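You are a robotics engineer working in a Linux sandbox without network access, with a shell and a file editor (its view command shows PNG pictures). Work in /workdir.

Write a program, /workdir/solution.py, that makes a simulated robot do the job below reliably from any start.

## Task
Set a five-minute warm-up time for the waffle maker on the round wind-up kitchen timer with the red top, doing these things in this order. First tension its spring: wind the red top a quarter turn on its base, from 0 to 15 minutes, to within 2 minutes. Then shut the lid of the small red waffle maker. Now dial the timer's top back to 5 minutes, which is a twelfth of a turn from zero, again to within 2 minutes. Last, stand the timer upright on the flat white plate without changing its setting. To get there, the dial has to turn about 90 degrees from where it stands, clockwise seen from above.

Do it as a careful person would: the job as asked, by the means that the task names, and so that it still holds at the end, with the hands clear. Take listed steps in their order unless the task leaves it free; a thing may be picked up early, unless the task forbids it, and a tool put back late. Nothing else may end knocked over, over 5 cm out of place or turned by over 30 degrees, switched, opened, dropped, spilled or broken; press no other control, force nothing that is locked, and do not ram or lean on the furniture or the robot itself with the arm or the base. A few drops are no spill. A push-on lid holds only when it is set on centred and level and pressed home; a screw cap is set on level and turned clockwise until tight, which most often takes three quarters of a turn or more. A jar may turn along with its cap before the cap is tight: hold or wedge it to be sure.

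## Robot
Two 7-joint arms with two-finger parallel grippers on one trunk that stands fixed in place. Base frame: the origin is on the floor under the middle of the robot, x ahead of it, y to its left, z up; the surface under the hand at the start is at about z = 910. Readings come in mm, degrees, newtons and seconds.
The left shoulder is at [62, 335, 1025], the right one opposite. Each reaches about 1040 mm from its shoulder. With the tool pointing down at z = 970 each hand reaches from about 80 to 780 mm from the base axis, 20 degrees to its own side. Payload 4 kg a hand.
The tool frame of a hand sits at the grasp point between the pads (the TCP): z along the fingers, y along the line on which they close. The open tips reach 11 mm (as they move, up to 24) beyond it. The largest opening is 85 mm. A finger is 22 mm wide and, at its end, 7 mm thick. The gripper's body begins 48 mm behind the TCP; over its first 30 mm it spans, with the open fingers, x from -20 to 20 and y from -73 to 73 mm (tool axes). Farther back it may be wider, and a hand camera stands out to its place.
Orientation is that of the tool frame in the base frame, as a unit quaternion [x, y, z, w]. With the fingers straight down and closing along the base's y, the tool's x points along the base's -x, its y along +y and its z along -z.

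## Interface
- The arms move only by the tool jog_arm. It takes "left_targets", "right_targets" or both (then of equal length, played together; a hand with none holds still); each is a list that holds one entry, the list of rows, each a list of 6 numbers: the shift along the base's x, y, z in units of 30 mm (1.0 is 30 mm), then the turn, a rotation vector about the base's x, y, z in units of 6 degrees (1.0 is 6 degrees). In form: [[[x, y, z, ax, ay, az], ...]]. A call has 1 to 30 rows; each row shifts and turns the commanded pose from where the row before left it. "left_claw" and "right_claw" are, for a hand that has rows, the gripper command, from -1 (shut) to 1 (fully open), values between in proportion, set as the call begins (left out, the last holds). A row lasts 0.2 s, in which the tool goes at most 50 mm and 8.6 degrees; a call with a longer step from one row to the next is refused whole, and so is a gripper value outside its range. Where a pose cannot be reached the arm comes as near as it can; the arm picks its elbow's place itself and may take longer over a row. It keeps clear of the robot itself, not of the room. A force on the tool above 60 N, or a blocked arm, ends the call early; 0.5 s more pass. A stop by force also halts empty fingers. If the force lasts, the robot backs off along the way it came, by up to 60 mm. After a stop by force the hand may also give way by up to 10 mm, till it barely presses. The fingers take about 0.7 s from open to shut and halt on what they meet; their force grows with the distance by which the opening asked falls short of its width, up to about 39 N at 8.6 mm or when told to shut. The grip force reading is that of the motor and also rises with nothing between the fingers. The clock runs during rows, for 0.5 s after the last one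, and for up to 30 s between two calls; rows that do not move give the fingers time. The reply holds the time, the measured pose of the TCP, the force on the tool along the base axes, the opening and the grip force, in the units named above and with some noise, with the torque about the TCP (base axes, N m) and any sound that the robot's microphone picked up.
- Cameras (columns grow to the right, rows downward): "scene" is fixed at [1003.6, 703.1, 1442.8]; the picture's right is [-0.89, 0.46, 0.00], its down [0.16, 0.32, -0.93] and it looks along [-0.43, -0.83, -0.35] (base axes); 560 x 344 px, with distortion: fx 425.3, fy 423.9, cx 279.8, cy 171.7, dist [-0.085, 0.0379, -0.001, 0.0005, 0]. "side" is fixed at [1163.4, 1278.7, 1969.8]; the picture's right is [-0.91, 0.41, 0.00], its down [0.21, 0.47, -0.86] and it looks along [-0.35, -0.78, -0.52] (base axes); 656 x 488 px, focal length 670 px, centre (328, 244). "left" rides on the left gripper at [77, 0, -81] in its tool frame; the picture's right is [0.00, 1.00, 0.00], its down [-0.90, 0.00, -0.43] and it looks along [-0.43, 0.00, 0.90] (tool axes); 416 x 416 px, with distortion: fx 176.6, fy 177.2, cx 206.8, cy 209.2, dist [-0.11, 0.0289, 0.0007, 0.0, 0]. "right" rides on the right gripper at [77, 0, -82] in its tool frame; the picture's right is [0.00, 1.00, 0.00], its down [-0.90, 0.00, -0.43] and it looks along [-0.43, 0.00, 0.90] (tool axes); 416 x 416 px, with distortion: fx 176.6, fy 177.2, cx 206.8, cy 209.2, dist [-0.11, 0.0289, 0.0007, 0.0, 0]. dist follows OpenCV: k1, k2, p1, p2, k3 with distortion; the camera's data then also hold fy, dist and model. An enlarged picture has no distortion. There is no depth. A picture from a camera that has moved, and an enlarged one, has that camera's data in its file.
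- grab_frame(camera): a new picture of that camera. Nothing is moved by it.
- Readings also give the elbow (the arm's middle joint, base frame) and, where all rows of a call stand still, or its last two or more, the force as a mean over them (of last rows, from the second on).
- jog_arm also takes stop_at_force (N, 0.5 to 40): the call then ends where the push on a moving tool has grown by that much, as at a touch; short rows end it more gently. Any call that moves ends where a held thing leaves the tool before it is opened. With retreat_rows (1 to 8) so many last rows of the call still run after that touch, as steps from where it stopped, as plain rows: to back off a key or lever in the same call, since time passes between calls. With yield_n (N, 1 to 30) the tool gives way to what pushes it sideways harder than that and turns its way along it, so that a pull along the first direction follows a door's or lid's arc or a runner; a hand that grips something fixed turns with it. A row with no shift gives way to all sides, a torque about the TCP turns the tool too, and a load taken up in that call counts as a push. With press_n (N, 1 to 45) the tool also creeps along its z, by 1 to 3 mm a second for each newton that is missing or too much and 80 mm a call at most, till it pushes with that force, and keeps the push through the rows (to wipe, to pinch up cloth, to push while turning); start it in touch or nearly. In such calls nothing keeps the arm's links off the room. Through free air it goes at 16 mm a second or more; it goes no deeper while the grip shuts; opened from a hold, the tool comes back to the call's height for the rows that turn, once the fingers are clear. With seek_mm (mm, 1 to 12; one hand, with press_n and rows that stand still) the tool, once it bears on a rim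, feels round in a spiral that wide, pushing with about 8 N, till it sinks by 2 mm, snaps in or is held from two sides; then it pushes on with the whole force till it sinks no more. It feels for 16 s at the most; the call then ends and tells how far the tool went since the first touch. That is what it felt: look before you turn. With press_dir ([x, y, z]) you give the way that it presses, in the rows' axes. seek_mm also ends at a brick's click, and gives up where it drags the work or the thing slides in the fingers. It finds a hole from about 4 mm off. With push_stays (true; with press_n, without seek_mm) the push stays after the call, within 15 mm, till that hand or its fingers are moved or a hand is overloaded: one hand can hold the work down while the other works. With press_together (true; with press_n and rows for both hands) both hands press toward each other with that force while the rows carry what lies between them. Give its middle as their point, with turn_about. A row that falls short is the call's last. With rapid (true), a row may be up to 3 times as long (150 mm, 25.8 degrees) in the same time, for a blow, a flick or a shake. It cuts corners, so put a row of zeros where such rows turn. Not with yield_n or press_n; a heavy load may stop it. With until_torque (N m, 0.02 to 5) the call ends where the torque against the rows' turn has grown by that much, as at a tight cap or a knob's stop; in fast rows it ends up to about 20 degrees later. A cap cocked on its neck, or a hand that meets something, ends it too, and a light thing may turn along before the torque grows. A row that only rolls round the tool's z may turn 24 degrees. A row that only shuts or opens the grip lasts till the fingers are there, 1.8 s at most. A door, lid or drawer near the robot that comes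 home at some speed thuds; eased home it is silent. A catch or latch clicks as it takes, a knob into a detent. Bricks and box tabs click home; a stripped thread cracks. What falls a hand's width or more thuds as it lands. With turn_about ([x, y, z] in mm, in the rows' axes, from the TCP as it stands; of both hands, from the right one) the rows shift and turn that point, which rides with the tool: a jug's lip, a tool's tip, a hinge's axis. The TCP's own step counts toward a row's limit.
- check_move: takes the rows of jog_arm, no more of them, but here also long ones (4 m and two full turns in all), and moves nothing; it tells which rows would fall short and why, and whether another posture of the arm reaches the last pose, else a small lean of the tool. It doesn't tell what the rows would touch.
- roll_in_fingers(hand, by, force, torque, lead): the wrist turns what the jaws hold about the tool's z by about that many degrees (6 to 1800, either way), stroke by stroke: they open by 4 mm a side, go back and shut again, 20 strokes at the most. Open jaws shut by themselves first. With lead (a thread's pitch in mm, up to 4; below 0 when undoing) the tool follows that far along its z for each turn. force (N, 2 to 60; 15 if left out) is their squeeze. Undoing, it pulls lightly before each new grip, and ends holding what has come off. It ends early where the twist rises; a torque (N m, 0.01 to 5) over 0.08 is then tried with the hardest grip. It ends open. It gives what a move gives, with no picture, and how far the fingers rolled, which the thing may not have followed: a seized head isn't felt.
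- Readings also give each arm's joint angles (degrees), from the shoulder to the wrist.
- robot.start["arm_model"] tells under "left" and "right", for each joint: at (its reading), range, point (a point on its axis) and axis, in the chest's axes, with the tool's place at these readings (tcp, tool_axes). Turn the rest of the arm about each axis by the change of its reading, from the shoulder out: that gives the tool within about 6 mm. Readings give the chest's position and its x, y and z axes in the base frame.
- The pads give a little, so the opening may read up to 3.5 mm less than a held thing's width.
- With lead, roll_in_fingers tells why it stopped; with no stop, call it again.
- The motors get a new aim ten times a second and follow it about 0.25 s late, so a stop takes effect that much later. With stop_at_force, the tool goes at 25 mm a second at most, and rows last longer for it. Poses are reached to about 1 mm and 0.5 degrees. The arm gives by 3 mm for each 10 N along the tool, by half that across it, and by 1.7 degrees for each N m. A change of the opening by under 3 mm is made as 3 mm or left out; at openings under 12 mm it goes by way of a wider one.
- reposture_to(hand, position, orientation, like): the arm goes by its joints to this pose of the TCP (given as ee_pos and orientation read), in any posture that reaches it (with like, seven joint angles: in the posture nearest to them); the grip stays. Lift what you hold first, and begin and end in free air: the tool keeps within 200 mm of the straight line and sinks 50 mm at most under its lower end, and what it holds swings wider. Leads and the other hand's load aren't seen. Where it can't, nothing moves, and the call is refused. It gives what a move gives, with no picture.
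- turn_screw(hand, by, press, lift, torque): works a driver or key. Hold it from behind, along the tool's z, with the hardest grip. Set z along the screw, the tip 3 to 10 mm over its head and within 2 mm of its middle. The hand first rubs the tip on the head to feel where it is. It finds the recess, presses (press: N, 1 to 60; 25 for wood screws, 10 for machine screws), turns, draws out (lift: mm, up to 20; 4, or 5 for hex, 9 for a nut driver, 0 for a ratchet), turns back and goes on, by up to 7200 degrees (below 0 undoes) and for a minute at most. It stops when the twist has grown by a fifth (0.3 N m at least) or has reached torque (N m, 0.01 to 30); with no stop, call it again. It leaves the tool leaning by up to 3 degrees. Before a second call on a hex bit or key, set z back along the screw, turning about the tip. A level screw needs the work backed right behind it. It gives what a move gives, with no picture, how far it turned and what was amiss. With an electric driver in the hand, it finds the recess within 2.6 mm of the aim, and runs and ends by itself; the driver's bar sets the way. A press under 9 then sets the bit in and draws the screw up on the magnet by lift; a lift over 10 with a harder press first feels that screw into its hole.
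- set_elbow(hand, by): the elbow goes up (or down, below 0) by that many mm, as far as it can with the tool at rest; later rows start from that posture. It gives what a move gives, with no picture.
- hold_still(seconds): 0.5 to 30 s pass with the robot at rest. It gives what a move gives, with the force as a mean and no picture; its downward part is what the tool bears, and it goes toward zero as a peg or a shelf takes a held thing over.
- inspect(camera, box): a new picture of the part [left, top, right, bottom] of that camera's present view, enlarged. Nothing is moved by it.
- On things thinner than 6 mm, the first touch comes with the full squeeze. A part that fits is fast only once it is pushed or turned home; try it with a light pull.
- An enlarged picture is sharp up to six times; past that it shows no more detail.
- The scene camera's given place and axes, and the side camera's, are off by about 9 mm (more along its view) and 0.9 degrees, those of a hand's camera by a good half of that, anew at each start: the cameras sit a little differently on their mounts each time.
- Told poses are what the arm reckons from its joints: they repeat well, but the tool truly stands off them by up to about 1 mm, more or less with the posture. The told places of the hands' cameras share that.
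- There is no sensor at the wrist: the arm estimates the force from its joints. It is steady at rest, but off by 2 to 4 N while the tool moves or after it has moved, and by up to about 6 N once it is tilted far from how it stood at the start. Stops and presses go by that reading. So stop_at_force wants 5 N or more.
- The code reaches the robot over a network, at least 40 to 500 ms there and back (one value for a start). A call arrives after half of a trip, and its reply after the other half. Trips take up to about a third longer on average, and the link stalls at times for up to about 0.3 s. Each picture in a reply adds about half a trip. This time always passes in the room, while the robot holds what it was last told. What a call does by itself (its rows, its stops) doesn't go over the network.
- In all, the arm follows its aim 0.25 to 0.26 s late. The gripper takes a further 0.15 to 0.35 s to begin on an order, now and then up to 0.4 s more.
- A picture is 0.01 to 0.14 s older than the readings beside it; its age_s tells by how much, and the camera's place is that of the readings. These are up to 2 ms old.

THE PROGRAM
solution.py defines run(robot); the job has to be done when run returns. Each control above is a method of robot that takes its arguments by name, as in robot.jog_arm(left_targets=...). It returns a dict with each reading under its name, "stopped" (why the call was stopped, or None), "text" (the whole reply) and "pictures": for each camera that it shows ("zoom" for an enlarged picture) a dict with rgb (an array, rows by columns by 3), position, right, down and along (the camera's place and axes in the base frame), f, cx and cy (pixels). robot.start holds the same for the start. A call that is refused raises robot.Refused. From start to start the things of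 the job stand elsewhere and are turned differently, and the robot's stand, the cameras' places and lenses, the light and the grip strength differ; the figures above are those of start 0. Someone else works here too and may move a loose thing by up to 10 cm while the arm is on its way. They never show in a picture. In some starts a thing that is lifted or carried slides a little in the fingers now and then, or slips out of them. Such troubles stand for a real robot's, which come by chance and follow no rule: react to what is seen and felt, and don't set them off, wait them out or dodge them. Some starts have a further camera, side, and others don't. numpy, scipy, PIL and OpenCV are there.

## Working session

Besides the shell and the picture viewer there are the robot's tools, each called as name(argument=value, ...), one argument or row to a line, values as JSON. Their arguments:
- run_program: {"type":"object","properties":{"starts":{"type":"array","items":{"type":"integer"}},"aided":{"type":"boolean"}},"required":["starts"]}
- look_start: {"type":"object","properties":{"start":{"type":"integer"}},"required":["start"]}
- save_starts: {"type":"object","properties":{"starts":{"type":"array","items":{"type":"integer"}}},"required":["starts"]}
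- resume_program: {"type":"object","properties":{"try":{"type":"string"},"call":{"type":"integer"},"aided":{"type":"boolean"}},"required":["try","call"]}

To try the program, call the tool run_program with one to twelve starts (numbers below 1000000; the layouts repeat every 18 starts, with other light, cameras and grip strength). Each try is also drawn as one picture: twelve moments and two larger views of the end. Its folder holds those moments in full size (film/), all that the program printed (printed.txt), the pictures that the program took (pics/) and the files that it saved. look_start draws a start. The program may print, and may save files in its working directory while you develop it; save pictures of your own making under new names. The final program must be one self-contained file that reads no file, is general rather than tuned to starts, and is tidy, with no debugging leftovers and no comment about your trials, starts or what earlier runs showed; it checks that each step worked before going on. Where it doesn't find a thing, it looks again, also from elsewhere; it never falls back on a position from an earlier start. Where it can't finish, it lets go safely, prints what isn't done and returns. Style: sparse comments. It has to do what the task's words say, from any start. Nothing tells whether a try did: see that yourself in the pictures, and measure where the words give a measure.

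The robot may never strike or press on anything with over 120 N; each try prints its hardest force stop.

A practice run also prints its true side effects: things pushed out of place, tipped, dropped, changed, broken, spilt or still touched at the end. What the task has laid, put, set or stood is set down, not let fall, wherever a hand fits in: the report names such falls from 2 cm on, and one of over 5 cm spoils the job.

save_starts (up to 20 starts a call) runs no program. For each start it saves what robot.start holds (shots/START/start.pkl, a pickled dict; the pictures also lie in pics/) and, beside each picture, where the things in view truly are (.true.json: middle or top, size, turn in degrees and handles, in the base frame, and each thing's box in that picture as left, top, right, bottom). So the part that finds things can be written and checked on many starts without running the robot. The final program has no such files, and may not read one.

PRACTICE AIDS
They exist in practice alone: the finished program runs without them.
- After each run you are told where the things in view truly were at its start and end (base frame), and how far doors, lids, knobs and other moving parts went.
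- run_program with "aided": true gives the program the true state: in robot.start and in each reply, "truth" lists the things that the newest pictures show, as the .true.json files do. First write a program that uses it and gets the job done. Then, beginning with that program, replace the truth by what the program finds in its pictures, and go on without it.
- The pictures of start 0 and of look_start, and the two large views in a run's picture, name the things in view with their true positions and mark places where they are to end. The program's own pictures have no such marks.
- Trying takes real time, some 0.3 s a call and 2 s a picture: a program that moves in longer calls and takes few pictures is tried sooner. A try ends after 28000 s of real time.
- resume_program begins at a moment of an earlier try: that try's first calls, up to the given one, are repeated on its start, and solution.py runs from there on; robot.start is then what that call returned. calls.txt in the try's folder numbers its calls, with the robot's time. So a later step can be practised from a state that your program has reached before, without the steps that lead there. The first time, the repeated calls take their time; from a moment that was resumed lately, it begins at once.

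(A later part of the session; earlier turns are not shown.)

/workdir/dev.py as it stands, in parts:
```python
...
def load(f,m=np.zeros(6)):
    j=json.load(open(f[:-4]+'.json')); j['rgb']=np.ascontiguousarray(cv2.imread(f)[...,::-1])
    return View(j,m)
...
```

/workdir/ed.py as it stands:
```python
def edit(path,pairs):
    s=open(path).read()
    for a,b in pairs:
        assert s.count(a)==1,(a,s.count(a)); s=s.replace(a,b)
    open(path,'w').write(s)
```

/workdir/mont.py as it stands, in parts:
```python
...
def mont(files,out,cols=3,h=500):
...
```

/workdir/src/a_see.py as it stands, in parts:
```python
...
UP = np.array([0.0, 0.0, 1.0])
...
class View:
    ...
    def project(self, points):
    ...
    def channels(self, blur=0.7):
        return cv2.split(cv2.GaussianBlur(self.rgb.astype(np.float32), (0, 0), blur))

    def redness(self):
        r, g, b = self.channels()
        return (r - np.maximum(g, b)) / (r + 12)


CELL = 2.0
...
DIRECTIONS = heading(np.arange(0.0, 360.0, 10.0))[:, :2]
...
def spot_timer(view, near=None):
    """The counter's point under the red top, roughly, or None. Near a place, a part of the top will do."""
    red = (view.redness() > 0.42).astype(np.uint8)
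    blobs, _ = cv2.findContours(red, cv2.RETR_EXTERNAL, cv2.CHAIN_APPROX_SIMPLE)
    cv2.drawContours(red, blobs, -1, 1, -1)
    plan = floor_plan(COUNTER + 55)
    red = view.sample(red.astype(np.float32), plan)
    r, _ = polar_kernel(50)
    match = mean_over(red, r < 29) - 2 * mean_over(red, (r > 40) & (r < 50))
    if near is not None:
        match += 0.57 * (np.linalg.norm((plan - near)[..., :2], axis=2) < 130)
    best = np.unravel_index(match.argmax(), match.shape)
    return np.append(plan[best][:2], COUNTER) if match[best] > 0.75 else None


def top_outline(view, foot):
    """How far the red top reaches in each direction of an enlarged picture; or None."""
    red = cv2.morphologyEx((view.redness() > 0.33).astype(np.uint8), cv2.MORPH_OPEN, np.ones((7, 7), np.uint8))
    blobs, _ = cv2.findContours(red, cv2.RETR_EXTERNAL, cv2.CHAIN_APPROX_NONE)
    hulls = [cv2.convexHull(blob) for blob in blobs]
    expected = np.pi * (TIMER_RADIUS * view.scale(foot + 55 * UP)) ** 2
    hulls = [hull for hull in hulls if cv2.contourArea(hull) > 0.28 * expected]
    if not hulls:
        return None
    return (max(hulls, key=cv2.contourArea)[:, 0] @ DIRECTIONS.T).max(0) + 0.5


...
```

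```bash
cd /workdir; cat src/d_job.py
```

```text
# ---------------------------------------------------------------- the job

LOOK_HEIGHT = 135.0
HOVER_HEIGHT = 105.0
DIAL_GRIP = 58.0  # the pads hold the top alone
BODY_GRIP = 43.0  # the pads hold top and base together
CARRY_CLEARANCE = 36.0
DIP_RANGE = (40.0, 120.0)  # keeps hand and camera off the counter
TRAVEL = COUNTER + 320.0
RUN_DOWN = 0.9  # minutes; the timer ticks while the robot works

# The lid's tab rides between the fingers: one pushes it, the other then bears it down.
# Lid angle, finger opening, tool swing from the hinge, dip and roll, lower fingertip in the lid's frame.
LID_PATH = np.array([
    (-1, 85, 25, 34, -38, 145, -15, 3),
    (8, 85, 24, 34, -40, 143, -13, 2),
    (20, 65, 20, 34, -43, 141.5, -10, 1),
    (32, 47, 15, 33, -43, 141.5, -6, 0),
    (45, 30, 10, 31, -40, 141, -2, 0),
    (75, 30, 3, 30, -15, 141, 3, 0),
    (114, 30, -5, 28, 25, 140, 4, 2),
], float)
LID_STOPS = (45, 41, 37, 33, 29, 26, 23, 20, 17, 14, 11, 8, -1)  # the fingers open a little at each


def lid_pose(state, angle):
    _, opening, swing, dip, roll, *tip = [np.interp(angle, LID_PATH[:, 0], column) for column in LID_PATH.T]
    axes = tool(state[3] + swing, dip, roll)
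    return state[:3] + tip @ lid_axes(state[3], angle) - axes @ fingertip(opening), axes


class Job:
    def __init__(self, robot):
        self.robot = robot
        self.arm = Arm(robot, "right")
        self.foot = None
        self.hold = BODY_GRIP  # the TCP's height over the foot of the held timer
        self.mark = 0.0
        self.plate = None
        self.minutes = None

    def prepare(self):
        """Parks the left arm, and calibrates the hand's camera on the timer while looking for its mark."""
        Arm(self.robot, "left").move(np.array([250.0, 540.0, TRAVEL]), tool(220.0), within=30)
        self.foot = spot_timer(self.arm.look())
        for _ in range(3):
            sightings = [self.sight_timer(azimuth) for azimuth in (120.0, 0.0, -120.0)]
            sightings.append(self.sight_timer(0.0, out=0.0, height=220.0))
            mount, misfit = fit_mount(sightings, self.foot)
            say("mount", mount, misfit)
            if misfit < 0.4:
                self.arm.mount = mount
                for view, outline in sightings[:3]:
                    view = View(view.picture, mount)
                    self.mark = find_mark(view, fit_timer(view, outline, self.foot)[0]) or self.mark
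                return
        raise Trouble("the pictures of the timer do not agree with each other")

    # ------------------------------------------------------------ timer

    def overlook(self, x, y):
        self.arm.rise(COUNTER + LOOK_HEIGHT)
        self.arm.point_down(np.array([x, y, COUNTER + 240]), 0.0)
        return self.arm.look()

    def search_timer(self):
        for x, y in ((400, -200), (400, 100), (400, -450), (520, -150)):
            foot = spot_timer(self.overlook(x, y))
            if foot is not None:
                return foot
        raise Trouble("the timer is nowhere to be seen")

    def look_from(self, azimuth, out=60.0, height=LOOK_HEIGHT):
        """A wide view of the timer's place, from the nearest side that the wrist can turn to."""
        reach = bearing(self.foot - SHOULDER)
        side = reach + np.clip(wrap(azimuth - reach), -150, 150)
        self.arm.rise(COUNTER + LOOK_HEIGHT)
        self.arm.point_down(self.foot + out * heading(side) + height * UP, side)
        return self.arm.look()

    def sight_timer(self, azimuth, **stand):
        """An enlarged view of the timer from one side and its red outline; follows it if it moved."""
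        for _ in range(6):
            if self.foot is None:
                self.foot = self.search_timer()
            aim, wide = self.foot, self.look_from(azimuth, **stand)
            self.foot = spot_timer(wide)
            if self.foot is not None and apart(self.foot, aim) < 20:
                view = self.arm.enlarge(wide, self.foot + 42 * UP, 55)
                outline = top_outline(view, self.foot)
                if outline is not None:
                    return view, outline
        raise Trouble("there is no clear view of the timer")

    def locate_timer(self, azimuth, **stand):
        view, outline = self.sight_timer(azimuth, **stand)
        self.foot, misfit = fit_timer(view, outline, self.foot)
        say("timer", self.foot, misfit)
        return view, misfit < 0.8 and -4 < self.foot[2] - COUNTER < PLATE_RIM

    def survey_timer(self):
        """The axis of the timer that was just let go, from two views of its red top."""
        self.foot, sightings = np.append(self.arm.pose[0][:2], COUNTER), []
        for azimuth in 2 * (30, -30, -90, -150, 150, 90):
            wide = self.look_from(azimuth, out=45.0, height=150.0)
            spot = spot_timer(wide, near=self.foot)
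            if spot is None:
                continue
            self.foot = spot
            view = self.arm.enlarge(wide, spot + 48 * UP, 58)
            outline = top_outline(view, spot)
            if outline is None:
                continue
            sightings.append((view, outline))
            pose = fit_lean(sightings[-2:], spot) if len(sightings) > 1 else None
            if pose is not None:
                self.foot, axis = pose
                say("survey", self.foot, axis)
                return axis
        raise Trouble("it is not clear how the timer stands")

    def read_dial(self):
        """The minutes at the index mark, read from the mark's side."""
        for offset in (0, 0, 120, -120, 25, -25, 60, 180, -60):
            view, _ = self.locate_timer(self.mark + offset)
            mark = find_mark(view, self.foot)
            if mark is not None:
                self.mark = mark
                zero = find_zero(view, self.foot)
                say("dial", mark, zero, zero is not None and wrap(mark - zero) / 6)
                if zero is not None and abs(wrap(mark - bearing(view.eye - self.foot))) < 45:
                    self.minutes = wrap(mark - zero) / DEGREES_PER_MINUTE
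                    return self.minutes
        raise Trouble("the timer's dial cannot be read")

    def timer_at_hand(self, wide):
        """The foot of the timer between the fingers, or None."""
        expected = self.arm.pose[0] - self.hold * UP
        outline = top_outline(wide, expected)
        say("at hand", outline is not None and fit_timer(wide, outline, expected)[0] - expected)
        return None if outline is None else fit_timer(wide, outline, expected)[0]

    def holds_timer(self):
        return abs(self.arm.opening - 2 * TIMER_RADIUS + 1) < 5

    def grip_timer(self, azimuth, height):
        arm, self.hold = self.arm, height
        for attempt in range(5):
            _, upright = self.locate_timer(azimuth, out=0.0, height=HOVER_HEIGHT + 8 * attempt)
            if not upright:
                continue
            arm.move(self.foot + (TIMER_TOP[-1][1] + 25) * UP, tool(azimuth), within=1.0, opening=76)
            blocked = arm.glide(self.foot + height * UP, tool(azimuth), step=5, stop_at_force=12)
            seen = None if blocked else self.timer_at_hand(arm.look())
            if seen is not None and apart(seen, self.foot) < 4:
                arm.set_fingers(0)
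                if self.holds_timer():
                    return
            self.let_go()
        raise Trouble("the timer could not be gripped")

    def let_go(self):
        arm = self.arm
        arm.set_fingers(max(76, arm.opening))
        position, axes = arm.pose
        arm.move(position - 55 * axes[:, 2], step=20, within=20)
        arm.glide(np.append(arm.pose[0][:2], COUNTER + LOOK_HEIGHT), opening=WIDE_OPEN)

    def set_dial(self, minutes):
        """Turns the top while pressing the timer down, so that friction holds its base."""
        for press in (14, 20, 26, 30, None):
            if -0.3 < self.read_dial() - minutes < 1.4:
                return
            if press is None:
                raise Trouble(f"the dial stays at {self.minutes:.1f} minutes")
            angle = -DEGREES_PER_MINUTE * (minutes + RUN_DOWN - self.minutes)
            self.grip_timer(-angle / 2, DIAL_GRIP)
            count = int(np.ceil(abs(angle) / 5))
            self.arm.jog([STILL] * 5 + [[0, 0, 0, 0, 0, float(angle / count / 6)]] * count + [STILL], press_n=press)
            self.let_go()

    # ------------------------------------------------------------ waffle maker

    def search_waffle_maker(self):
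        arm = self.arm
        for direction in (10.0, 45.0, -25.0):
            views = []
            for x, y, swivel in ((520.0, -100.0, -5), (620.0, -260.0, 15)):
                arm.swing(np.array([x, y, TRAVEL + 10]), tool(direction + swivel, 35.0))
                views.append(arm.look())
            fit = WaffleFit(views)
            state = fit.search()
            say("search", state)
            if state is not None and fit.agreement(state) > 0.3:
                return state
        raise Trouble("the open waffle maker is nowhere to be seen")

    def measure_waffle_maker(self, state):
        """The state refined by two close views, or None if it is not there."""
        arm, views = self.arm, []
        middle = state[:3] + 30 * lid_axes(state[3], 0.0)[0] + 30 * UP
        for swivel in (15.0, -30.0):
            azimuth = state[3] + swivel
            arm.move(middle - 200 * heading(azimuth) + 180 * UP, tool(azimuth, 33.0), within=15, opening=WIDE_OPEN)
            views.append(arm.enlarge(arm.look(), middle + 10 * UP, 130))
        fit = WaffleFit(views)
        fits = [fit.refine(np.append(state[:4], angle), [10.0, 3.0]) for angle in (state[4], 0.0, 70.0, 110.0)]
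        best = max(fits, key=lambda x: fit.score(x, state[:3]))
        say("waffle", best)
        return best if fit.agreement(best) > 0.3 else None

    def ease_lid_down(self, state):
        arm = self.arm
        position, axes = lid_pose(state, state[4])
        back = position - 45 * axes[:, 2]
        arm.move(back + 50 * UP, axes, within=10, opening=LID_PATH[-1, 1])
        arm.move(back, axes, within=1.5)
        still_there = WaffleFit([arm.look()]).agreement(state, [RED]) > 0.3
        if still_there and not arm.glide(position, axes, step=5, stop_at_force=8):
            angle = state[4]
            for end in (end for end in LID_STOPS if end < state[4]):
                count = int(np.ceil((angle - end) / np.interp(end, (0, 8, 45), (0.4, 1.5, 3.0))))
                poses = [lid_pose(state, a) for a in np.linspace(angle, end, count + 1)]
                if arm.jog(rows_through(poses, 30.0, 7.0), np.interp(end, *LID_PATH.T[:2]), stop_at_force=14):
                    break
                angle = end
        position, axes = arm.pose
        arm.move(position - 50 * axes[:, 2], step=12, within=10)
        arm.glide(arm.pose[0] + 70 * UP)

    def shut_lid(self):
        self.arm.rise(TRAVEL - 60)
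        state = None
        for _ in range(5):
            state = self.measure_waffle_maker(self.search_waffle_maker() if state is None else state)
            if state is not None and state[4] < 6:
                self.arm.move(np.array([560.0, -200.0, TRAVEL]), tool(10.0, 45.0), within=30)
                return
            if state is not None:
                self.ease_lid_down(state)
        raise Trouble("the lid did not come down")

    # ------------------------------------------------------------ plate

    def search_plate(self):
        for places in (((400, 100), (400, -100)), ((340, -350), (460, -200)), ((460, 200), (340, 50))):
            self.plate = spot_plate([self.overlook(x, y) for x, y in places])
            if self.plate is not None:
                return
        raise Trouble("the plate is nowhere to be seen")

    def haul(self, target, axes, step=12.0):
        """Carries the timer just higher than the plate's rim; tells whether it arrived in the hand."""
        arm = self.arm
        level = COUNTER + CARRY_CLEARANCE + self.hold
        return (self.holds_timer()
                and not arm.glide(np.append(arm.pose[0][:2], level), step=10)
                and not arm.glide(np.append(target[:2], level), axes, step=step)
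                and self.holds_timer())

    def lower_timer(self):
        arm = self.arm
        for clearance, step in ((17, 4.0), (-8, 1.2)):
            if arm.glide(np.append(arm.pose[0][:2], COUNTER + self.hold + clearance), step=step, stop_at_force=8):
                return

    def check_hold(self):
        """Takes a picture and notes how far the timer has slid down in the fingers."""
        wide = self.arm.look()
        foot = self.timer_at_hand(wide)
        if foot is not None:
            self.hold = np.clip(self.arm.pose[0][2] - foot[2], BODY_GRIP, BODY_GRIP + 25)
        return wide

    def over_plate(self):
        """Looks for the plate past the held timer; tells whether the timer is over its middle."""
        seen = spot_plate([self.check_hold()], near=self.plate)
        if seen is None:
            return False
        self.plate = seen
        return apart(seen, self.arm.pose[0]) < 11

    def deliver_timer(self):
        """Sets the held timer down on the plate and tells whether it did; else it goes back where it stood."""
        distance, clear = apart(self.foot, self.plate), PLATE_RADIUS + TIMER_RADIUS + 15
        if distance > clear:
            if not self.haul(self.plate + (self.foot - self.plate) * clear / distance, tool(0.0), step=25):
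                return False
            self.check_hold()
        for azimuth in (0.0, 0.0, 30.0, -30.0, 0.0):
            if not self.haul(self.plate, tool(azimuth)):
                return False
            if self.over_plate():
                self.lower_timer()
                if self.over_plate():
                    return self.holds_timer()
        if self.haul(self.foot, tool(0.0)):
            self.lower_timer()
        return False

    def right_timer(self, axis):
        """Picks up a timer that leans or lies, turns it upright and leaves it on the plate."""
        arm, self.hold = self.arm, BODY_GRIP
        azimuth = (bearing(axis) + 10) % 180 - 10
        lean = np.degrees(np.arctan2(axis @ heading(azimuth), axis[2]))
        dip = np.clip(90 + lean, *DIP_RANGE)
        middle, axes = self.foot + BODY_GRIP * axis, tool(azimuth, dip)
        arm.point_down(middle + 120 * UP, azimuth)
        arm.move(middle - 55 * axes[:, 2] + 30 * UP, axes, within=5)
        arm.move(middle - 55 * axes[:, 2], within=1.0)
        if not arm.glide(middle, step=5, stop_at_force=12):
            arm.set_fingers(0)
        if self.haul(self.plate, tool(azimuth, np.clip(dip - lean, *DIP_RANGE))):
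            self.lower_timer()
        self.let_go()
        arm.glide(arm.pose[0], tool(azimuth))

    def settle_timer(self):
        """Makes sure that the timer stands after it was let go; tells whether it did so at once."""
        for attempt in range(4):
            axis = self.survey_timer()
            if axis[2] > 0.992:
                return attempt == 0
            self.search_plate()
            self.right_timer(axis)
        raise Trouble("the timer could not be stood up again")

    def dial_back(self):
        self.search_plate()
        self.set_dial(5)

    def stand_on_plate(self):
        for _ in range(6):
            self.grip_timer(0.0, BODY_GRIP)
            delivered = self.deliver_timer()
            self.let_go()
            if self.settle_timer() and delivered and abs(self.read_dial() - 5) < 1.5:
                say("end", self.foot, self.plate, self.minutes)
                if apart(self.foot, self.plate) < 20 and self.foot[2] > COUNTER + 2.5:
                    return
            self.dial_back()
        raise Trouble("the timer did not stay on the plate")

    def withdraw(self):
        arm = self.arm
        if self.holds_timer() and arm.pose[1][2, 2] < -0.9:
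            self.lower_timer()
            arm.set_fingers(76)
        position, axes = arm.pose
        if position[2] < COUNTER + 230:
            arm.glide(position - 50 * axes[:, 2], step=15)
            arm.glide(np.append(arm.pose[0][:2], COUNTER + 280))


def run(robot):
    job = Job(robot)

    def wind():
        job.prepare()
        job.set_dial(15)

    steps = [("wind the timer to 15 minutes", wind),
             ("shut the waffle maker's lid", job.shut_lid),
             ("dial the timer back to 5 minutes", job.dial_back),
             ("stand the timer on the plate", job.stand_on_plate)]
    for i, (_, step) in enumerate(steps):
        try:
            step()
        except (Trouble, robot.Refused) as why:
            print(f"Stopped because {why}. Not done: " + "; ".join(name for name, _ in steps[i:]) + ".")
            break
    else:
        print(f"Done: the lid is shut and the timer stands on the plate at {job.minutes:.1f} minutes.")
    job.withdraw()
```

```bash
cd /workdir; cat src/c_arm.py dev.py mont.py; ls runs | tail -20; ls runs/016_start208 runs/016_start208/pics | head -120; head -70 runs/016_start208/calls.txt | cut -c1-220
```

```text
# ---------------------------------------------------------------- arm

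SHOULDER = np.array([62.0, -335.0, 1025.0])
WRIST_TO_TCP = 310.0
WIDE_OPEN = 85.0
STILL = [0.0] * 6


def fingertip(opening):
    """The tip of the finger on the tool's -y side, in the tool frame."""
    return np.array([0.0, -opening / 2, np.sqrt(57.0 ** 2 - (opening / 2 - 5) ** 2) - 32])


def rows_through(poses, step, swivel):
    rows = []
    for (p0, r0), (p1, r1) in zip(poses, poses[1:]):
        shift, twist = p1 - p0, Rotation.from_matrix(r1 @ r0.T).as_rotvec(degrees=True)
        count = int(max(1, np.ceil(np.linalg.norm(shift) / step), np.ceil(np.linalg.norm(twist) / swivel)))
        rows += [(np.append(shift / 30, twist / 6) / count).tolist()] * count
    return rows


def arm_angles(position, axes):
    """The right arm's bearing and wrist roll at a pose, with the elbow above the arm."""
    reach = bearing(position - WRIST_TO_TCP * axes[:, 2] - SHOULDER)
    return reach, wrap(bearing(axes[:, 1]) + 90 - reach)


class Arm:
    def __init__(self, robot, hand):
        self.robot = robot
        self.hand = hand
        self.readings = dict(robot.start)
        self.mount = np.zeros(6)

    def call(self, control, **arguments):
        reply = getattr(self.robot, control)(**arguments)
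        self.readings.update(reply)
        trace(self, control, arguments, reply)
        return reply

    @property
    def pose(self):
        return (np.array(self.readings[self.hand + "_ee_pos"], float),
                Rotation.from_quat(self.readings[self.hand + "_orientation"]).as_matrix())

    @property
    def opening(self):
        return self.readings[self.hand + "_grip_width"]

    def jog(self, rows, opening=None, **options):
        """Plays the rows; returns why they were cut short, or None."""
        if opening is not None:
            options[self.hand + "_claw"] = float(2 * opening / WIDE_OPEN - 1)
        for i in range(0, len(rows), 30):
            stopped = self.call("jog_arm", **{self.hand + "_targets": [rows[i:i + 30]]}, **options)["stopped"]
            if stopped:
                return stopped
        return None

    def set_fingers(self, opening):
        return self.jog([STILL] * 4, opening)

    def glide(self, position, axes=None, step=35.0, **options):
        axes = self.pose[1] if axes is None else axes
        return self.jog(rows_through([self.pose, (position, axes)], step, 7.0), **options)

    def miss(self, position, axes):
        """The distance from a pose, with a degree counted as 2 mm."""
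        here, facing = self.pose
        return max(np.linalg.norm(here - position), 2 * np.degrees(Rotation.from_matrix(axes @ facing.T).magnitude()))

    def move(self, position, axes=None, within=2.0, **options):
        """Goes straight through free air, and makes up for what an earlier contact left over."""
        axes = self.pose[1] if axes is None else axes
        for _ in range(3):
            stopped = self.glide(position, axes, **options)
            if stopped:
                raise Trouble(f"the arm was stopped on its way ({stopped})")
            if self.miss(position, axes) < within:
                return
        if self.miss(position, axes) > within + 4:
            raise Trouble("a pose is out of the arm's reach")

    def rise(self, z, **options):
        here = self.pose[0]
        if here[2] < z - 5:
            self.move(np.append(here[:2], z), within=20, **options)

    def point_down(self, position, azimuth):
        """Goes to a pose with the fingers down, rolling the way that the wrist has room for."""
        here, facing = self.pose
        if facing[2, 2] < -0.98:
            reach, roll = arm_angles(here, facing)
            halfway = (reach + roll + sum(arm_angles(position, tool(azimuth)))) / 2
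            poses = [self.pose, ((here + position) / 2, tool(halfway)), (position, tool(azimuth))]
            if self.jog(rows_through(poses, 35.0, 8.0)):
                raise Trouble("the arm was stopped on its way")
        if self.miss(position, tool(azimuth)) > 8 or abs(self.readings[self.hand + "_joint angles"][2]) > 40:
            self.swing(position, tool(azimuth))

    def swing(self, position, axes):
        """Goes to a pose in free air by the joints, so that the elbow ends up above the arm."""
        reach, roll = arm_angles(position, axes)
        try:
            stopped = self.call("reposture_to", hand=self.hand, position=position.tolist(),
                                orientation=Rotation.from_matrix(axes).as_quat().tolist(),
                                like=[float(reach), 20.0, 0.0, 90.0, 0.0, 70.0, float(roll)])["stopped"]
        except self.robot.Refused:
            say("refused")
            return self.move(position, axes, within=10)
        if stopped:
            raise Trouble(f"the arm was stopped on its way ({stopped})")

    def look(self):
        self.call("hold_still", seconds=0.5)
        return View(self.call("grab_frame", camera=self.hand)["pictures"][self.hand], self.mount)

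    def enlarge(self, wide, point, radius):
        height, width = wide.rgb.shape[:2]
        half = int(np.clip(radius * wide.scale(point), 35, min(width, height) // 2))
        u, v = np.clip(wide.project(point), half, [width - half, height - half]).astype(int).tolist()
        box = [u - half, v - half, u + half, v + half]
        return View(self.call("inspect", camera=self.hand, box=box)["pictures"]["zoom"], self.mount)
import json,pickle,glob,time,sys
import numpy as np, cv2
def say(*a): pass
exec(open('/workdir/src/a_see.py').read()); exec(open('/workdir/src/b_waffle.py').read())
np.set_printoptions(precision=2,suppress=True,linewidth=200)
def load(f,m=np.zeros(6)):
    j=json.load(open(f[:-4]+'.json')); j['rgb']=np.ascontiguousarray(cv2.imread(f)[...,::-1])
    return View(j,m)
def run_mount(d):
    l=[l for l in open(d+'/trace.txt') if '## mount' in l][-1]
    return np.array(l.split('[')[1].split(']')[0].split(),float)
import sys,cv2,numpy as np
def mont(files,out,cols=3,h=500):
    ims=[]
    for f in files:
        im=cv2.imread(f) if isinstance(f,str) else f
        s=h/im.shape[0]; im=cv2.resize(im,None,fx=s,fy=s,interpolation=cv2.INTER_CUBIC if s>1 else cv2.INTER_AREA)
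        if isinstance(f,str): cv2.putText(im,'/'.join(f.split('/')[-3::2]),(3,14),0,0.45,(0,255,255),1)
        ims.append(im)
    rows=[np.hstack(ims[i:i+cols]) for i in range(0,len(ims),cols)]
    W=max(r.shape[1] for r in rows)
    cv2.imwrite(out,np.vstack([np.pad(r,((0,0),(0,W-r.shape[1]),(0,0))) for r in rows]))
if __name__=='__main__': mont(sys.argv[3:],'/tmp/m.png',int(sys.argv[1]),int(sys.argv[2]))
013_start117
014_start126
014_start127
014_start128
014_start129
015_start130
015_start131
015_start132
016_start200
016_start201
016_start202
016_start203
016_start204
016_start205
016_start206
016_start207
016_start208
016_start209
016_start210
016_start211
runs/016_start208:
calls.txt
film
film.png
pics
printed.txt
solution.py

runs/016_start208/pics:
000_left.json
000_left.png
000_right.json
000_right.png
000_scene.json
000_scene.png
000_side.json
000_side.png
003_right.json
003_right.png
007_right.json
007_right.png
008_zoom.json
008_zoom.png
012_right.json
012_right.png
013_zoom.json
013_zoom.png
018_right.json
018_right.png
019_zoom.json
019_zoom.png
023_right.json
023_right.png
024_zoom.json
024_zoom.png
027_right.json
027_right.png
028_zoom.json
028_zoom.png
032_right.json
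032_right.png
033_zoom.json
033_zoom.png
039_right.json
039_right.png
046_right.json
046_right.png
047_zoom.json
047_zoom.png
052_right.json
052_right.png
059_right.json
059_right.png
060_zoom.json
060_zoom.png
066_right.json
066_right.png
073_right.json
073_right.png
074_zoom.json
074_zoom.png
079_right.json
079_right.png
086_right.json
086_right.png
087_zoom.json
087_zoom.png
094_right.json
094_right.png
1 3.2 s jog_arm
2 4.4 s hold_still
3 4.5 s grab_frame
4 7.1 s jog_arm
5 8.3 s hold_still
6 8.5 s grab_frame
7 8.8 s inspect
8 12.8 s jog_arm
9 13.9 s hold_still
10 14.1 s grab_frame
11 14.4 s inspect
12 17.9 s jog_arm
13 21.0 s reposture_to
14 22.1 s hold_still
15 22.3 s grab_frame
16 22.6 s inspect
17 26.1 s jog_arm
18 27.3 s hold_still
19 27.4 s grab_frame
20 27.7 s inspect
21 29.4 s jog_arm
22 30.5 s hold_still
23 30.7 s grab_frame
24 31.0 s inspect
25 33.8 s jog_arm
26 34.9 s hold_still
27 35.1 s grab_frame
28 35.5 s inspect
29 37.0 s jog_arm
30 38.0 s jog_arm
31 40.0 s jog_arm
32 41.1 s hold_still
33 41.3 s grab_frame
34 42.8 s jog_arm
35 44.1 s jog_arm
36 45.5 s jog_arm
37 46.5 s jog_arm
38 47.7 s hold_still
39 47.9 s grab_frame
40 48.2 s inspect
41 49.6 s jog_arm
42 51.5 s jog_arm
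43 52.6 s hold_still
44 52.8 s grab_frame
45 54.3 s jog_arm
46 55.6 s jog_arm
47 57.0 s jog_arm
48 58.0 s jog_arm
49 59.2 s hold_still
50 59.4 s grab_frame
51 59.7 s inspect
52 61.1 s jog_arm
53 62.0 s jog_arm
54 63.9 s jog_arm
55 65.0 s hold_still
56 65.2 s grab_frame
57 66.8 s jog_arm
58 68.1 s jog_arm
59 69.4 s jog_arm
60 70.5 s jog_arm
61 71.6 s hold_still
62 71.8 s grab_frame
63 72.1 s inspect
64 73.3 s jog_arm
65 75.2 s jog_arm
66 76.3 s hold_still
67 76.5 s grab_frame
68 78.1 s jog_arm
69 79.3 s jog_arm
70 80.7 s jog_arm
```

```bash
cd /workdir; cat > t9.py <<'E'
from dev import *
from mont import mont
ims=[]
for n in ('039','052','066'):
    v=load(f'runs/016_start208/pics/{n}_right.png')
    red = cv2.morphologyEx((v.redness() > 0.33).astype(np.uint8), cv2.MORPH_OPEN, np.ones((7, 7), np.uint8))
    blobs,_=cv2.findContours(red, cv2.RETR_EXTERNAL, cv2.CHAIN_APPROX_NONE)
    im=np.ascontiguousarray(v.rgb[...,::-1]).copy()
    cv2.drawContours(im,blobs,-1,(0,255,0),1)
    print(n,[int(cv2.contourArea(cv2.convexHull(b))) for b in blobs])
    ims.append(im)
mont(ims,'/tmp/m.png',3,620)
E
python t9.py
```

```text
039 [6547, 214, 7381, 580, 18027, 124]
052 [6539, 184, 193, 6184, 40, 550, 17111, 137]
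066 [6565, 109, 7303, 36, 424, 15857]
```

View /tmp/m.png

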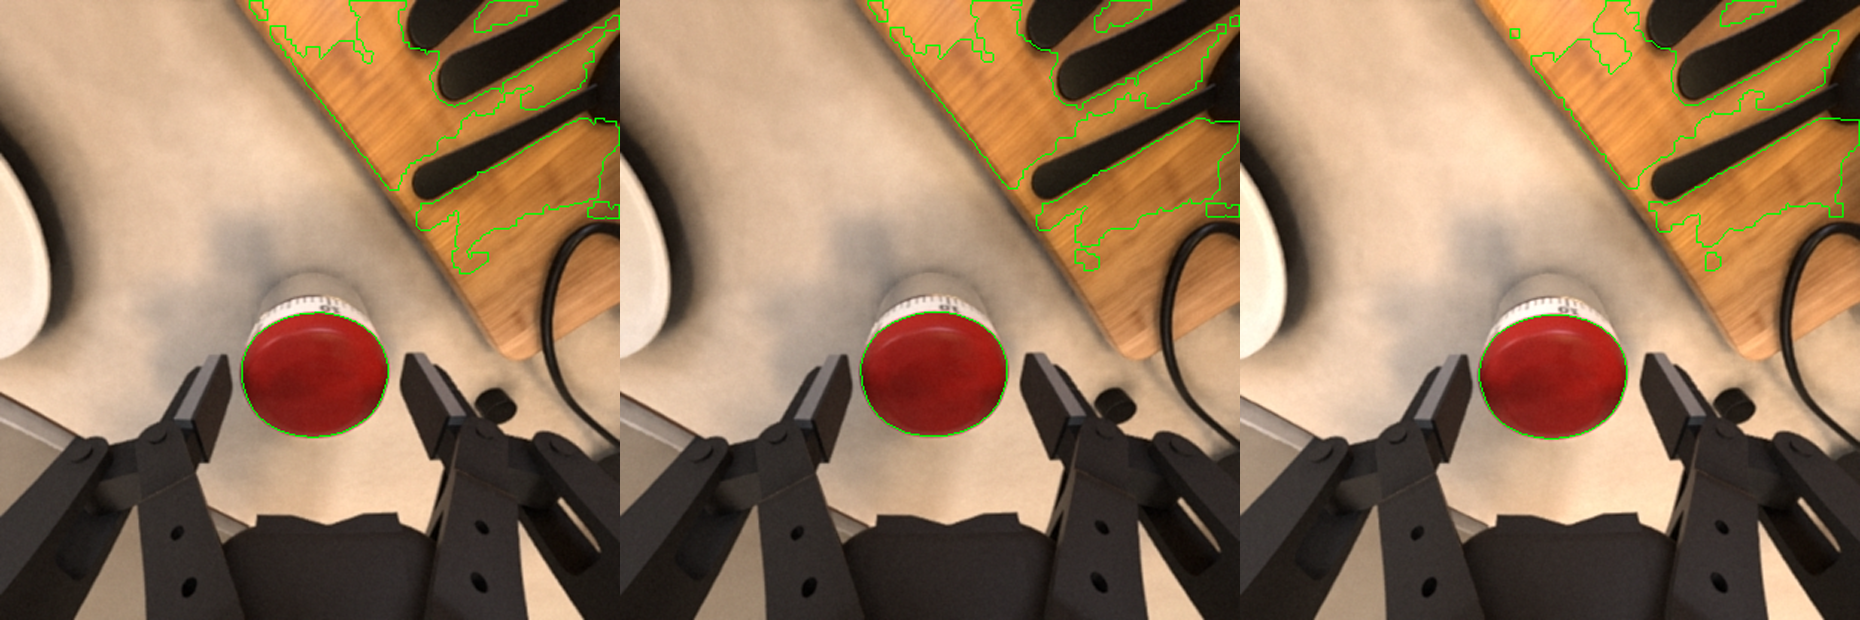

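```bash
cd /workdir; cat src/b_waffle.py; cat > t9.py <<'E'
from dev import *
import os
# colour of the red top and of everything else, per run
for d in sorted(glob.glob('runs/01[2-6]_start*')):
    fs=sorted(glob.glob(d+'/pics/*_zoom.png'))[:4]
    if not fs: continue
    tops=[];oth=[]
    for f in fs:
        v=load(f); r,g,b=v.channels(); a=v.redness(); n=(r-g-np.abs(g-b))/(r+12)
        m=cv2.erode((a>0.5).astype(np.uint8),np.ones((9,9)))>0
        if m.sum()>100: tops.append([np.percentile(a[m],5),np.median(a[m]),np.percentile(n[m],5),np.median(n[m])])
    ws=sorted(glob.glob(d+'/pics/*_right.png'))[:9]
    for f in ws:
        v=load(f); r,g,b=v.channels(); a=v.redness(); n=(r-g-np.abs(g-b))/(r+12)
        w=((g-b)/(r+12)>0.17)&(r>100)
        if w.sum()>500: oth.append([np.percentile(a[w],99),np.percentile(n[w],99)])
    print(d[5:],np.mean(tops,0),np.max(oth,0) if oth else None)
E
python t9.py
```

```text
# ---------------------------------------------------------------- waffle maker
# Its state is the hinge's middle (x, y, z), the hinge's azimuth and the lid's opening angle.
# Parts are convex and given as (out from the hinge, along it, up from the shut lid's plane).

OTHER, BLACK, RED = 0, 1, 2


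def disc(*profile):
    return revolve(profile, 15.0) + [66.0, 0.0, 0.0]


def slab(inner, outer, low, high):
    return np.array([[r, side * half, n] for r, half in (inner, outer) for side in (-1, 1) for n in (low, high)], float)


WAFFLE_BASE = [(disc((58.5, 0), (63, -6), (61, -42.5)), BLACK), (slab((-6, 20), (8, 20), -30, 5), BLACK)]
WAFFLE_LID = [(disc((63.5, 4), (58, 7), (58, 10.5)), BLACK), (slab((114, 35), (146, 23), 11.5, 17.5), RED),
              (slab((-14.5, 15.5), (10, 26), 13, 19), RED), (disc((62, 10.5), (62, 18), (50.5, 29.5)), RED),
              (disc((38, 30)), OTHER)]


def lid_axes(azimuth, opening):
    out, a = heading(azimuth + 90.0), np.radians(opening)
    return np.array([out * np.cos(a) + UP * np.sin(a), heading(azimuth), UP * np.cos(a) - out * np.sin(a)])


def waffle_colours(view):
    """Per pixel from -1 to 1: is it black, is it the shell's red; 0 where the fingers may be."""
    r, g, b = view.channels()
    bright = np.percentile(r, 80)
    tint = (b - g) / (r + 5)
    red = ramp((r - g) / (r + 0.1 * bright), 0.36, 0.5) * ramp(tint, -0.2, -0.08) * ramp(tint, 0.26, 0.16)
    black = ramp(r / bright, 0.55, 0.3) * (1 - red)
    clear = view.above_fingers()
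    return {BLACK: (2 * black - 1) * clear, RED: (2 * red - 1) * clear}


def draw_waffle(view, state):
    hinge, azimuth, opening = state[:3], state[3], state[4]
    eye = view.eye - hinge
    base = [(hinge + points @ lid_axes(azimuth, 0.0), colour) for points, colour in WAFFLE_BASE]
    axes = lid_axes(azimuth, opening)
    lid = [(hinge + points @ axes, colour) for points, colour in WAFFLE_LID]
    if eye @ axes[2] < 12:
        lid.reverse()
    drawing = np.zeros(view.rgb.shape[:2], np.uint8)
    for points, colour in base + lid if eye @ lid_axes(azimuth, opening / 2)[2] > 0 else lid + base:
        corners = np.round(np.clip(view.project(points), -2000, 2000) * 16).astype(np.int32)
        cv2.fillConvexPoly(drawing, cv2.convexHull(corners), colour, cv2.LINE_8, 4)
    return drawing


class WaffleFit:
    """Compares drawings of the waffle maker with pictures of it."""

    def __init__(self, views):
        self.views = [(view, waffle_colours(view)) for view in views]

    def score(self, state, near):
        total = 0.0
        for view, colours in self.views:
            drawing = draw_waffle(view, state)
            hits = colours[BLACK][drawing == BLACK].sum() + 2 * colours[RED][drawing == RED].sum()
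            total += hits / view.scale(near) ** 2
        return total / 1000

    def agreement(self, state, of=(BLACK, RED)):
        """How well the worst colour fits in the worst picture, from -1 to 1."""
        shares = []
        for view, colours in self.views:
            drawing = draw_waffle(view, state)
            for colour in of:
                hits = colours[colour][drawing == colour]
                shares.append(hits.sum() / (np.count_nonzero(hits) + 10))
        say("agreement", np.round(shares, 2))
        return min(shares)

    def refine(self, state, spreads):
        for spread in spreads:
            options = {"initial_simplex": np.vstack([state, state + spread * np.eye(5)]),
                       "xatol": spread / 25, "fatol": 1.0, "maxfev": 260}
            state = minimize(lambda x, near: -self.score(x, near), state, (state[:3],), "Nelder-Mead",
                             bounds=[(None, None)] * 4 + [(-8, 140)], options=options).x
        return state

    def search(self):
        """The best state of a waffle maker whose open lid is one of the first picture's red spots."""
        view, colours = self.views[0]
        _, _, sizes, middles = cv2.connectedComponentsWithStats((colours[RED] > 0).astype(np.uint8))
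        guesses = []
        for pixel in middles[1:][sizes[1:, cv2.CC_STAT_AREA] >= 20]:
            for height in (115, 145, 175):
                point = view.on_level(pixel, COUNTER + height)
                if point is None or apart(point, view.eye) > 800:
                    continue
                guesses += [np.append(point - [90, 0, 15] @ lid_axes(azimuth, 110.0), [azimuth, 110.0])
                            for azimuth in np.arange(-180.0, 180.0, 20.0)]
        guesses.sort(key=lambda state: -self.score(state, state[:3]))
        fits = [self.refine(state, [15.0]) for state in guesses[:5]]
        return max(fits, key=lambda state: self.score(state, state[:3]), default=None)
012_start114 [0.61 0.7  0.56 0.66] [0.35 0.09]
012_start115 [0.59 0.68 0.55 0.64] [0.34 0.08]
012_start116 [0.59 0.69 0.54 0.64] [0.38 0.17]
012_start117 [0.61 0.69 0.55 0.64] [0.36 0.11]
012_start118 [0.57 0.68 0.53 0.64] [0.36 0.12]
012_start119 [0.57 0.68 0.53 0.65] [0.35 0.1 ]
012_start120 [0.57 0.68 0.53 0.65] [0.41 0.15]
012_start121 [0.61 0.68 0.56 0.64] [0.38 0.14]
012_start122 [0.59 0.69 0.54 0.64] [0.36 0.1 ]
012_start123 [0.6  0.69 0.55 0.64] [0.36 0.09]
012_start124 [0.58 0.69 0.52 0.63] [0.37 0.09]
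012_start125 [0.57 0.67 0.54 0.64] [0.34 0.09]
014_start126 [0.57 0.68 0.51 0.63] [0.37 0.11]
014_start127 [0.59 0.68 0.55 0.64] [0.34 0.08]
014_start128 [0.59 0.69 0.54 0.64] [0.36 0.11]
014_start129 [0.6  0.68 0.56 0.64] [0.33 0.1 ]
015_start130 [0.59 0.68 0.53 0.64] [0.43 0.19]
015_start131 [0.59 0.68 0.54 0.64] [0.36 0.11]
015_start132 [0.59 0.68 0.53 0.63] [0.34 0.12]
016_start200 [0.57 0.67 0.51 0.62] [0.35 0.07]
016_start201 [0.58 0.68 0.54 0.64] [0.34 0.1 ]
016_start202 [0.58 0.68 0.53 0.64] [0.35 0.1 ]
016_start203 [0.59 0.69 0.54 0.64] [0.37 0.15]
016_start204 [0.59 0.68 0.53 0.62] [0.33 0.07]
016_start205 [0.59 0.69 0.54 0.66] [0.37 0.12]
016_start206 [0.57 0.68 0.52 0.63] [0.37 0.12]
016_start207 [0.58 0.67 0.53 0.63] [0.31 0.03]
016_start208 [0.59 0.69 0.53 0.64] [0.38 0.14]
016_start209 [0.58 0.68 0.52 0.65] [0.37 0.12]
016_start210 [0.57 0.67 0.53 0.63] [0.31 0.06]
016_start211 [0.6  0.7  0.54 0.65] [0.36 0.1 ]
```

```bash
cd /workdir; rm -rf src_v2; cp -r src src_v2; cat > e5.py <<'E'
from ed import edit
edit('src/a_see.py',[
("""    def redness(self):
        r, g, b = self.channels()
        return (r - np.maximum(g, b)) / (r + 12)
""","""    def redness(self):
        \"\"\"High for red, and near zero for grey, white and the orange of wood.\"\"\"
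        r, g, b = self.channels()
        return (r - g - np.abs(g - b)) / (r + 12)
"""),
("red = (view.redness() > 0.42).astype(np.uint8)","red = (view.redness() > 0.35).astype(np.uint8)"),
("""\"\"\"How far the red top reaches in each direction of an enlarged picture; or None.\"\"\"
    red = cv2.morphologyEx((view.redness() > 0.33)""","""\"\"\"How far the red top near a place reaches in each direction of the picture; or None.\"\"\"
    red = cv2.morphologyEx((view.redness() > 0.28)"""),
("""    return (max(hulls, key=cv2.contourArea)[:, 0] @ DIRECTIONS.T).max(0) + 0.5
""","""    middle = view.project(foot + 55 * UP).tolist()
    nearest = max(hulls, key=lambda hull: cv2.pointPolygonTest(hull, middle, True))
    return (nearest[:, 0] @ DIRECTIONS.T).max(0) + 0.5
"""),
])
E
python e5.py; cat > t10.py <<'E'
import json,glob,sys,os
import numpy as np, cv2
from multiprocessing import Pool
cv2.setNumThreads(1)
def ns(path):
    g={'say':lambda *a:None}; exec(open(path).read(),g); return g
OLD,NEW=ns('src_v2/a_see.py'),ns('src/a_see.py')
def pic(f):
    j=json.load(open(f[:-4]+'.json')); j['rgb']=np.ascontiguousarray(cv2.imread(f)[...,::-1]); return j
def one(d):
    out=[]
    zs=sorted(glob.glob(d+'/pics/*_zoom.png'))
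    pairs=[]
    for z in zs:
        n=int(os.path.basename(z)[:3]); w=f'{d}/pics/{n-1:03d}_right.png'
        if os.path.exists(w): pairs.append((n,pic(w),pic(z)))
    res={}
    for name,G in (('old',OLD),('new',NEW)):
        V=G['View']; m=np.zeros(6); S=[]
        for n,w,z in pairs[:4]:
            foot=G['spot_timer'](V(w,m)); 
            if foot is None: return d,None
            v=V(z,m); S.append((v,G['top_outline'](v,foot)))
        m,mis=G['fit_mount'](S,foot)
        R={}
        for n,w,z in pairs:
            if w['along'][2]>-0.85: continue
            spot=G['spot_timer'](V(w,m))
            if spot is None: R[n]=None; continue
            v=V(z,m); o=G['top_outline'](v,spot)
            if o is None: R[n]=None; continue
            f,e=G['fit_timer'](v,o,spot)
            mk=G['find_mark'](v,f); ze=G['find_zero'](v,f)
            R[n]=(f,e,mk,ze)
        res[name]=(m,mis,R)
    return d,res
if __name__=='__main__':
    np.set_printoptions(precision=2,suppress=True,linewidth=200)
    ds=sorted(glob.glob(sys.argv[1]))
    for d,res in Pool(os.cpu_count()).imap(one,ds):
        if res is None: print(d,'none'); continue
        o,n=res['old'],res['new']; both=[k for k in o[2] if o[2][k] and n[2][k]]
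        df=np.array([n[2][k][0]-o[2][k][0] for k in both])
        mk=[abs(OLD['wrap'](n[2][k][2]-o[2][k][2])) for k in both if n[2][k][2] is not None and o[2][k][2] is not None]
        cnt=lambda r,i:sum(1 for x in r[2].values() if x and x[i] is not None)
        print(d[5:],'mis %.2f %.2f'%(o[1],n[1]),'n',len(o[2]),cnt(o,0),cnt(n,0),'fit %.2f %.2f'%(np.median([o[2][k][1] for k in both]),np.median([n[2][k][1] for k in both])),
          'max %.2f %.2f'%(max([o[2][k][1] for k in both]),max([n[2][k][1] for k in both])),'df',np.abs(df).max(0),'mark',cnt(o,2),cnt(n,2),'%.1f'%max(mk,default=0),'zero',cnt(o,3),cnt(n,3))
E
nproc; time python t10.py 'runs/01[26]_start*'
```

```text
2
012_start114 mis 0.12 0.09 n 15 12 12 fit 0.10 0.10 max 0.15 0.14 df [0.17 0.09 0.27] mark 6 6 0.1 zero 12 12
012_start115 mis 0.12 0.12 n 17 15 15 fit 0.09 0.09 max 0.12 0.13 df [0.15 0.16 0.42] mark 8 8 0.2 zero 15 15
012_start116 mis 0.17 0.17 n 15 11 11 fit 0.06 0.06 max 0.13 0.16 df [0.12 0.13 0.6 ] mark 8 8 0.2 zero 10 10
012_start117 mis 0.09 0.07 n 20 16 16 fit 0.06 0.07 max 0.09 0.11 df [0.19 0.16 0.49] mark 9 9 0.0 zero 15 15
012_start118 mis 0.26 0.34 n 12 9 9 fit 0.15 0.13 max 0.17 0.14 df [0.15 0.11 0.31] mark 8 8 0.2 zero 9 8
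012_start119 mis 0.12 0.10 n 13 10 10 fit 0.08 0.07 max 0.16 0.13 df [0.09 0.07 0.21] mark 8 8 0.4 zero 10 10
012_start120 mis 0.13 0.09 n 18 15 15 fit 0.08 0.08 max 0.11 0.10 df [0.17 0.05 0.21] mark 13 13 0.2 zero 15 15
012_start121 mis 0.09 0.09 n 20 17 17 fit 0.07 0.08 max 0.10 0.12 df [0.12 0.11 0.41] mark 9 9 0.1 zero 17 16
012_start122 mis 0.15 0.15 n 15 12 12 fit 0.06 0.06 max 0.08 0.08 df [0.17 0.18 0.67] mark 6 6 0.1 zero 11 11
012_start123 mis 0.09 0.08 n 16 12 12 fit 0.10 0.10 max 0.14 0.14 df [0.14 0.22 0.31] mark 8 8 0.2 zero 11 11
012_start124 mis 0.14 0.10 n 14 12 12 fit 0.09 0.10 max 0.12 0.13 df [0.17 0.18 0.54] mark 10 10 0.2 zero 12 12
012_start125 mis 0.23 0.24 n 16 12 12 fit 0.06 0.07 max 0.08 0.11 df [0.09 0.18 0.33] mark 7 7 0.1 zero 12 12
016_start200 mis 0.10 0.08 n 15 14 14 fit 0.06 0.09 max 0.09 0.13 df [0.26 0.21 0.77] mark 8 8 0.5 zero 13 14
016_start201 mis 0.10 0.10 n 22 18 18 fit 0.07 0.07 max 0.11 0.12 df [0.15 0.15 0.29] mark 8 8 0.1 zero 18 18
016_start202 mis 0.11 0.11 n 18 14 14 fit 0.09 0.09 max 0.11 0.11 df [0.27 0.19 0.44] mark 6 6 0.2 zero 14 14
016_start203 mis 0.10 0.11 n 16 13 13 fit 0.05 0.07 max 0.10 0.13 df [0.2  0.24 0.71] mark 7 7 0.2 zero 13 12
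016_start204 mis 0.18 0.19 n 17 13 13 fit 0.10 0.10 max 0.13 0.12 df [0.31 0.23 0.74] mark 6 6 0.2 zero 12 12
016_start205 mis 0.10 0.11 n 17 15 15 fit 0.09 0.10 max 0.15 0.12 df [0.22 0.19 0.42] mark 6 6 0.1 zero 15 15
016_start206 mis 0.08 0.09 n 18 14 14 fit 0.06 0.09 max 0.16 0.27 df [0.14 0.17 0.51] mark 10 10 0.4 zero 14 14
016_start207 mis 0.14 0.17 n 18 14 14 fit 0.09 0.11 max 0.12 0.15 df [0.29 0.25 0.73] mark 6 6 0.0 zero 14 13
016_start208 mis 0.11 0.12 n 10 10 10 fit 0.08 0.08 max 0.09 0.11 df [0.14 0.28 0.75] mark 3 3 0.2 zero 9 5
016_start209 mis 0.15 0.11 n 16 14 14 fit 0.09 0.09 max 0.13 0.13 df [0.2  0.13 0.29] mark 12 12 0.2 zero 14 14
016_start210 mis 0.07 0.07 n 17 14 14 fit 0.08 0.09 max 0.10 0.10 df [0.25 0.14 0.32] mark 12 12 0.2 zero 14 14
016_start211 mis 0.11 0.15 n 24 20 20 fit 0.10 0.10 max 0.15 0.13 df [0.32 0.26 0.51] mark 8 8 0.2 zero 20 20
real	0m34.296s
user	0m58.562s
sys	0m6.303s
```

```bash
cd /workdir; cat > t11.py <<'E'
import json,glob,sys,os
import numpy as np, cv2
from multiprocessing import Pool
cv2.setNumThreads(1)
LOG=[]
def ns(src):
    g={'say':lambda *a:LOG.append(a)}; exec(src,g); return g
new=open('src/a_see.py').read(); old=open('src_v2/a_see.py').read()
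VERS={'old':ns(old),'new28':ns(new),'new24':ns(new.replace('> 0.28)','> 0.24)')),'new32':ns(new.replace('> 0.28)','> 0.32)')),
 'veto':ns(old.replace("return (r - np.maximum(g, b)) / (r + 12)","return (r - np.maximum(g, b)) / (r + 12) * (g - b < 0.6 * (r - g))"))}
def pic(f):
    j=json.load(open(f[:-4]+'.json')); j['rgb']=np.ascontiguousarray(cv2.imread(f)[...,::-1]); return j
def one(d):
    zs=sorted(glob.glob(d+'/pics/*_zoom.png'))
    pairs=[]
    for z in zs:
        n=int(os.path.basename(z)[:3]); w=f'{d}/pics/{n-1:03d}_right.png'
        if os.path.exists(w): pairs.append((n,pic(w),pic(z)))
    res={}
    for name,G in VERS.items():
        V=G['View']; m=np.zeros(6); S=[]
        for n,w,z in pairs[:4]:
            foot=G['spot_timer'](V(w,m)); 
            v=V(z,m); S.append((v,G['top_outline'](v,foot)))
        m,mis=G['fit_mount'](S,foot)
        R={}
        for n,w,z in pairs:
            if w['along'][2]>-0.85: continue
            spot=G['spot_timer'](V(w,m))
            if spot is None: continue
            v=V(z,m); o=G['top_outline'](v,spot)
            if o is None: continue
            f,e=G['fit_timer'](v,o,spot)
            G['find_zero'](v,f)
            R[n]=(G['apart'](v.eye,f),e,f[2],LOG[-1][1],LOG[-1][2],mis)
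        res[name]=R
    return d,res
if __name__=='__main__':
    np.set_printoptions(precision=3,suppress=True,linewidth=200)
    ds=sorted(glob.glob(sys.argv[1])); A={k:[] for k in VERS}
    for d,res in Pool(2).imap(one,ds):
        for k in VERS: A[k]+=list(res[k].values())
        if '208' in d:
            for k in VERS: print(k,np.array(list(res[k].values()))[:,[0,2,3,4]].tolist().__repr__()[:0],np.array(list(res[k].values()))[:,3])
    for k,a in A.items():
        a=np.array(a); rd=a[a[:,0]>130]; hv=a[a[:,0]<90]
        print(k,len(rd),'score',np.percentile(rd[:,3],[0,5,50]),'margin',np.percentile(rd[:,4],[0,5,50]),'misfit',np.percentile(a[:,1],[50,95,100]),'z read',np.percentile(rd[rd[:,2]<913,2],[2,50,98]),'z hover',np.percentile(hv[hv[:,2]<913,2],[2,50,98]),'mount',a[:,5].max())
E
time python t11.py 'runs/01[26]_start*'
```

```text
old  [0.864 0.893 0.878 0.54  0.914 0.778 0.773 0.756 0.753 0.74 ]
new28  [0.836 0.872 0.855 0.441 0.906 0.751 0.746 0.731 0.73  0.713]
new24  [0.861 0.893 0.86  0.499 0.912 0.77  0.759 0.739 0.737 0.727]
new32  [0.817 0.862 0.838 0.377 0.897 0.745 0.734 0.718 0.701 0.692]
veto  [0.864 0.893 0.878 0.54  0.914 0.778 0.773 0.756 0.753 0.74 ]
old 180 score [0.778 0.819 0.877] margin [0.047 0.06  0.14 ] misfit [0.079 0.131 0.167] z read [909.294 909.966 910.393] z hover [909.614 909.941 910.99 ] mount 0.2553269401829868
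new28 180 score [0.743 0.802 0.865] margin [0.047 0.065 0.131] misfit [0.086 0.131 0.265] z read [909.365 910.001 910.457] z hover [909.537 909.902 910.638] mount 0.3422803601273811
new24 180 score [0.772 0.82  0.882] margin [0.039 0.061 0.144] misfit [0.078 0.129 0.17 ] z read [909.316 909.979 910.402] z hover [909.646 910.012 911.076] mount 0.24033363932006763
new32 183 score [0.711 0.774 0.847] margin [0.045 0.063 0.132] misfit [0.102 0.149 0.337] z read [909.391 910.036 910.57 ] z hover [909.19  909.819 910.464] mount 0.4498599343922749
veto 180 score [0.778 0.819 0.877] margin [0.047 0.06  0.14 ] misfit [0.079 0.131 0.167] z read [909.294 909.966 910.393] z hover [909.614 909.941 910.99 ] mount 0.2553269401829868
real	1m26.941s
user	2m28.642s
sys	0m16.338s
```

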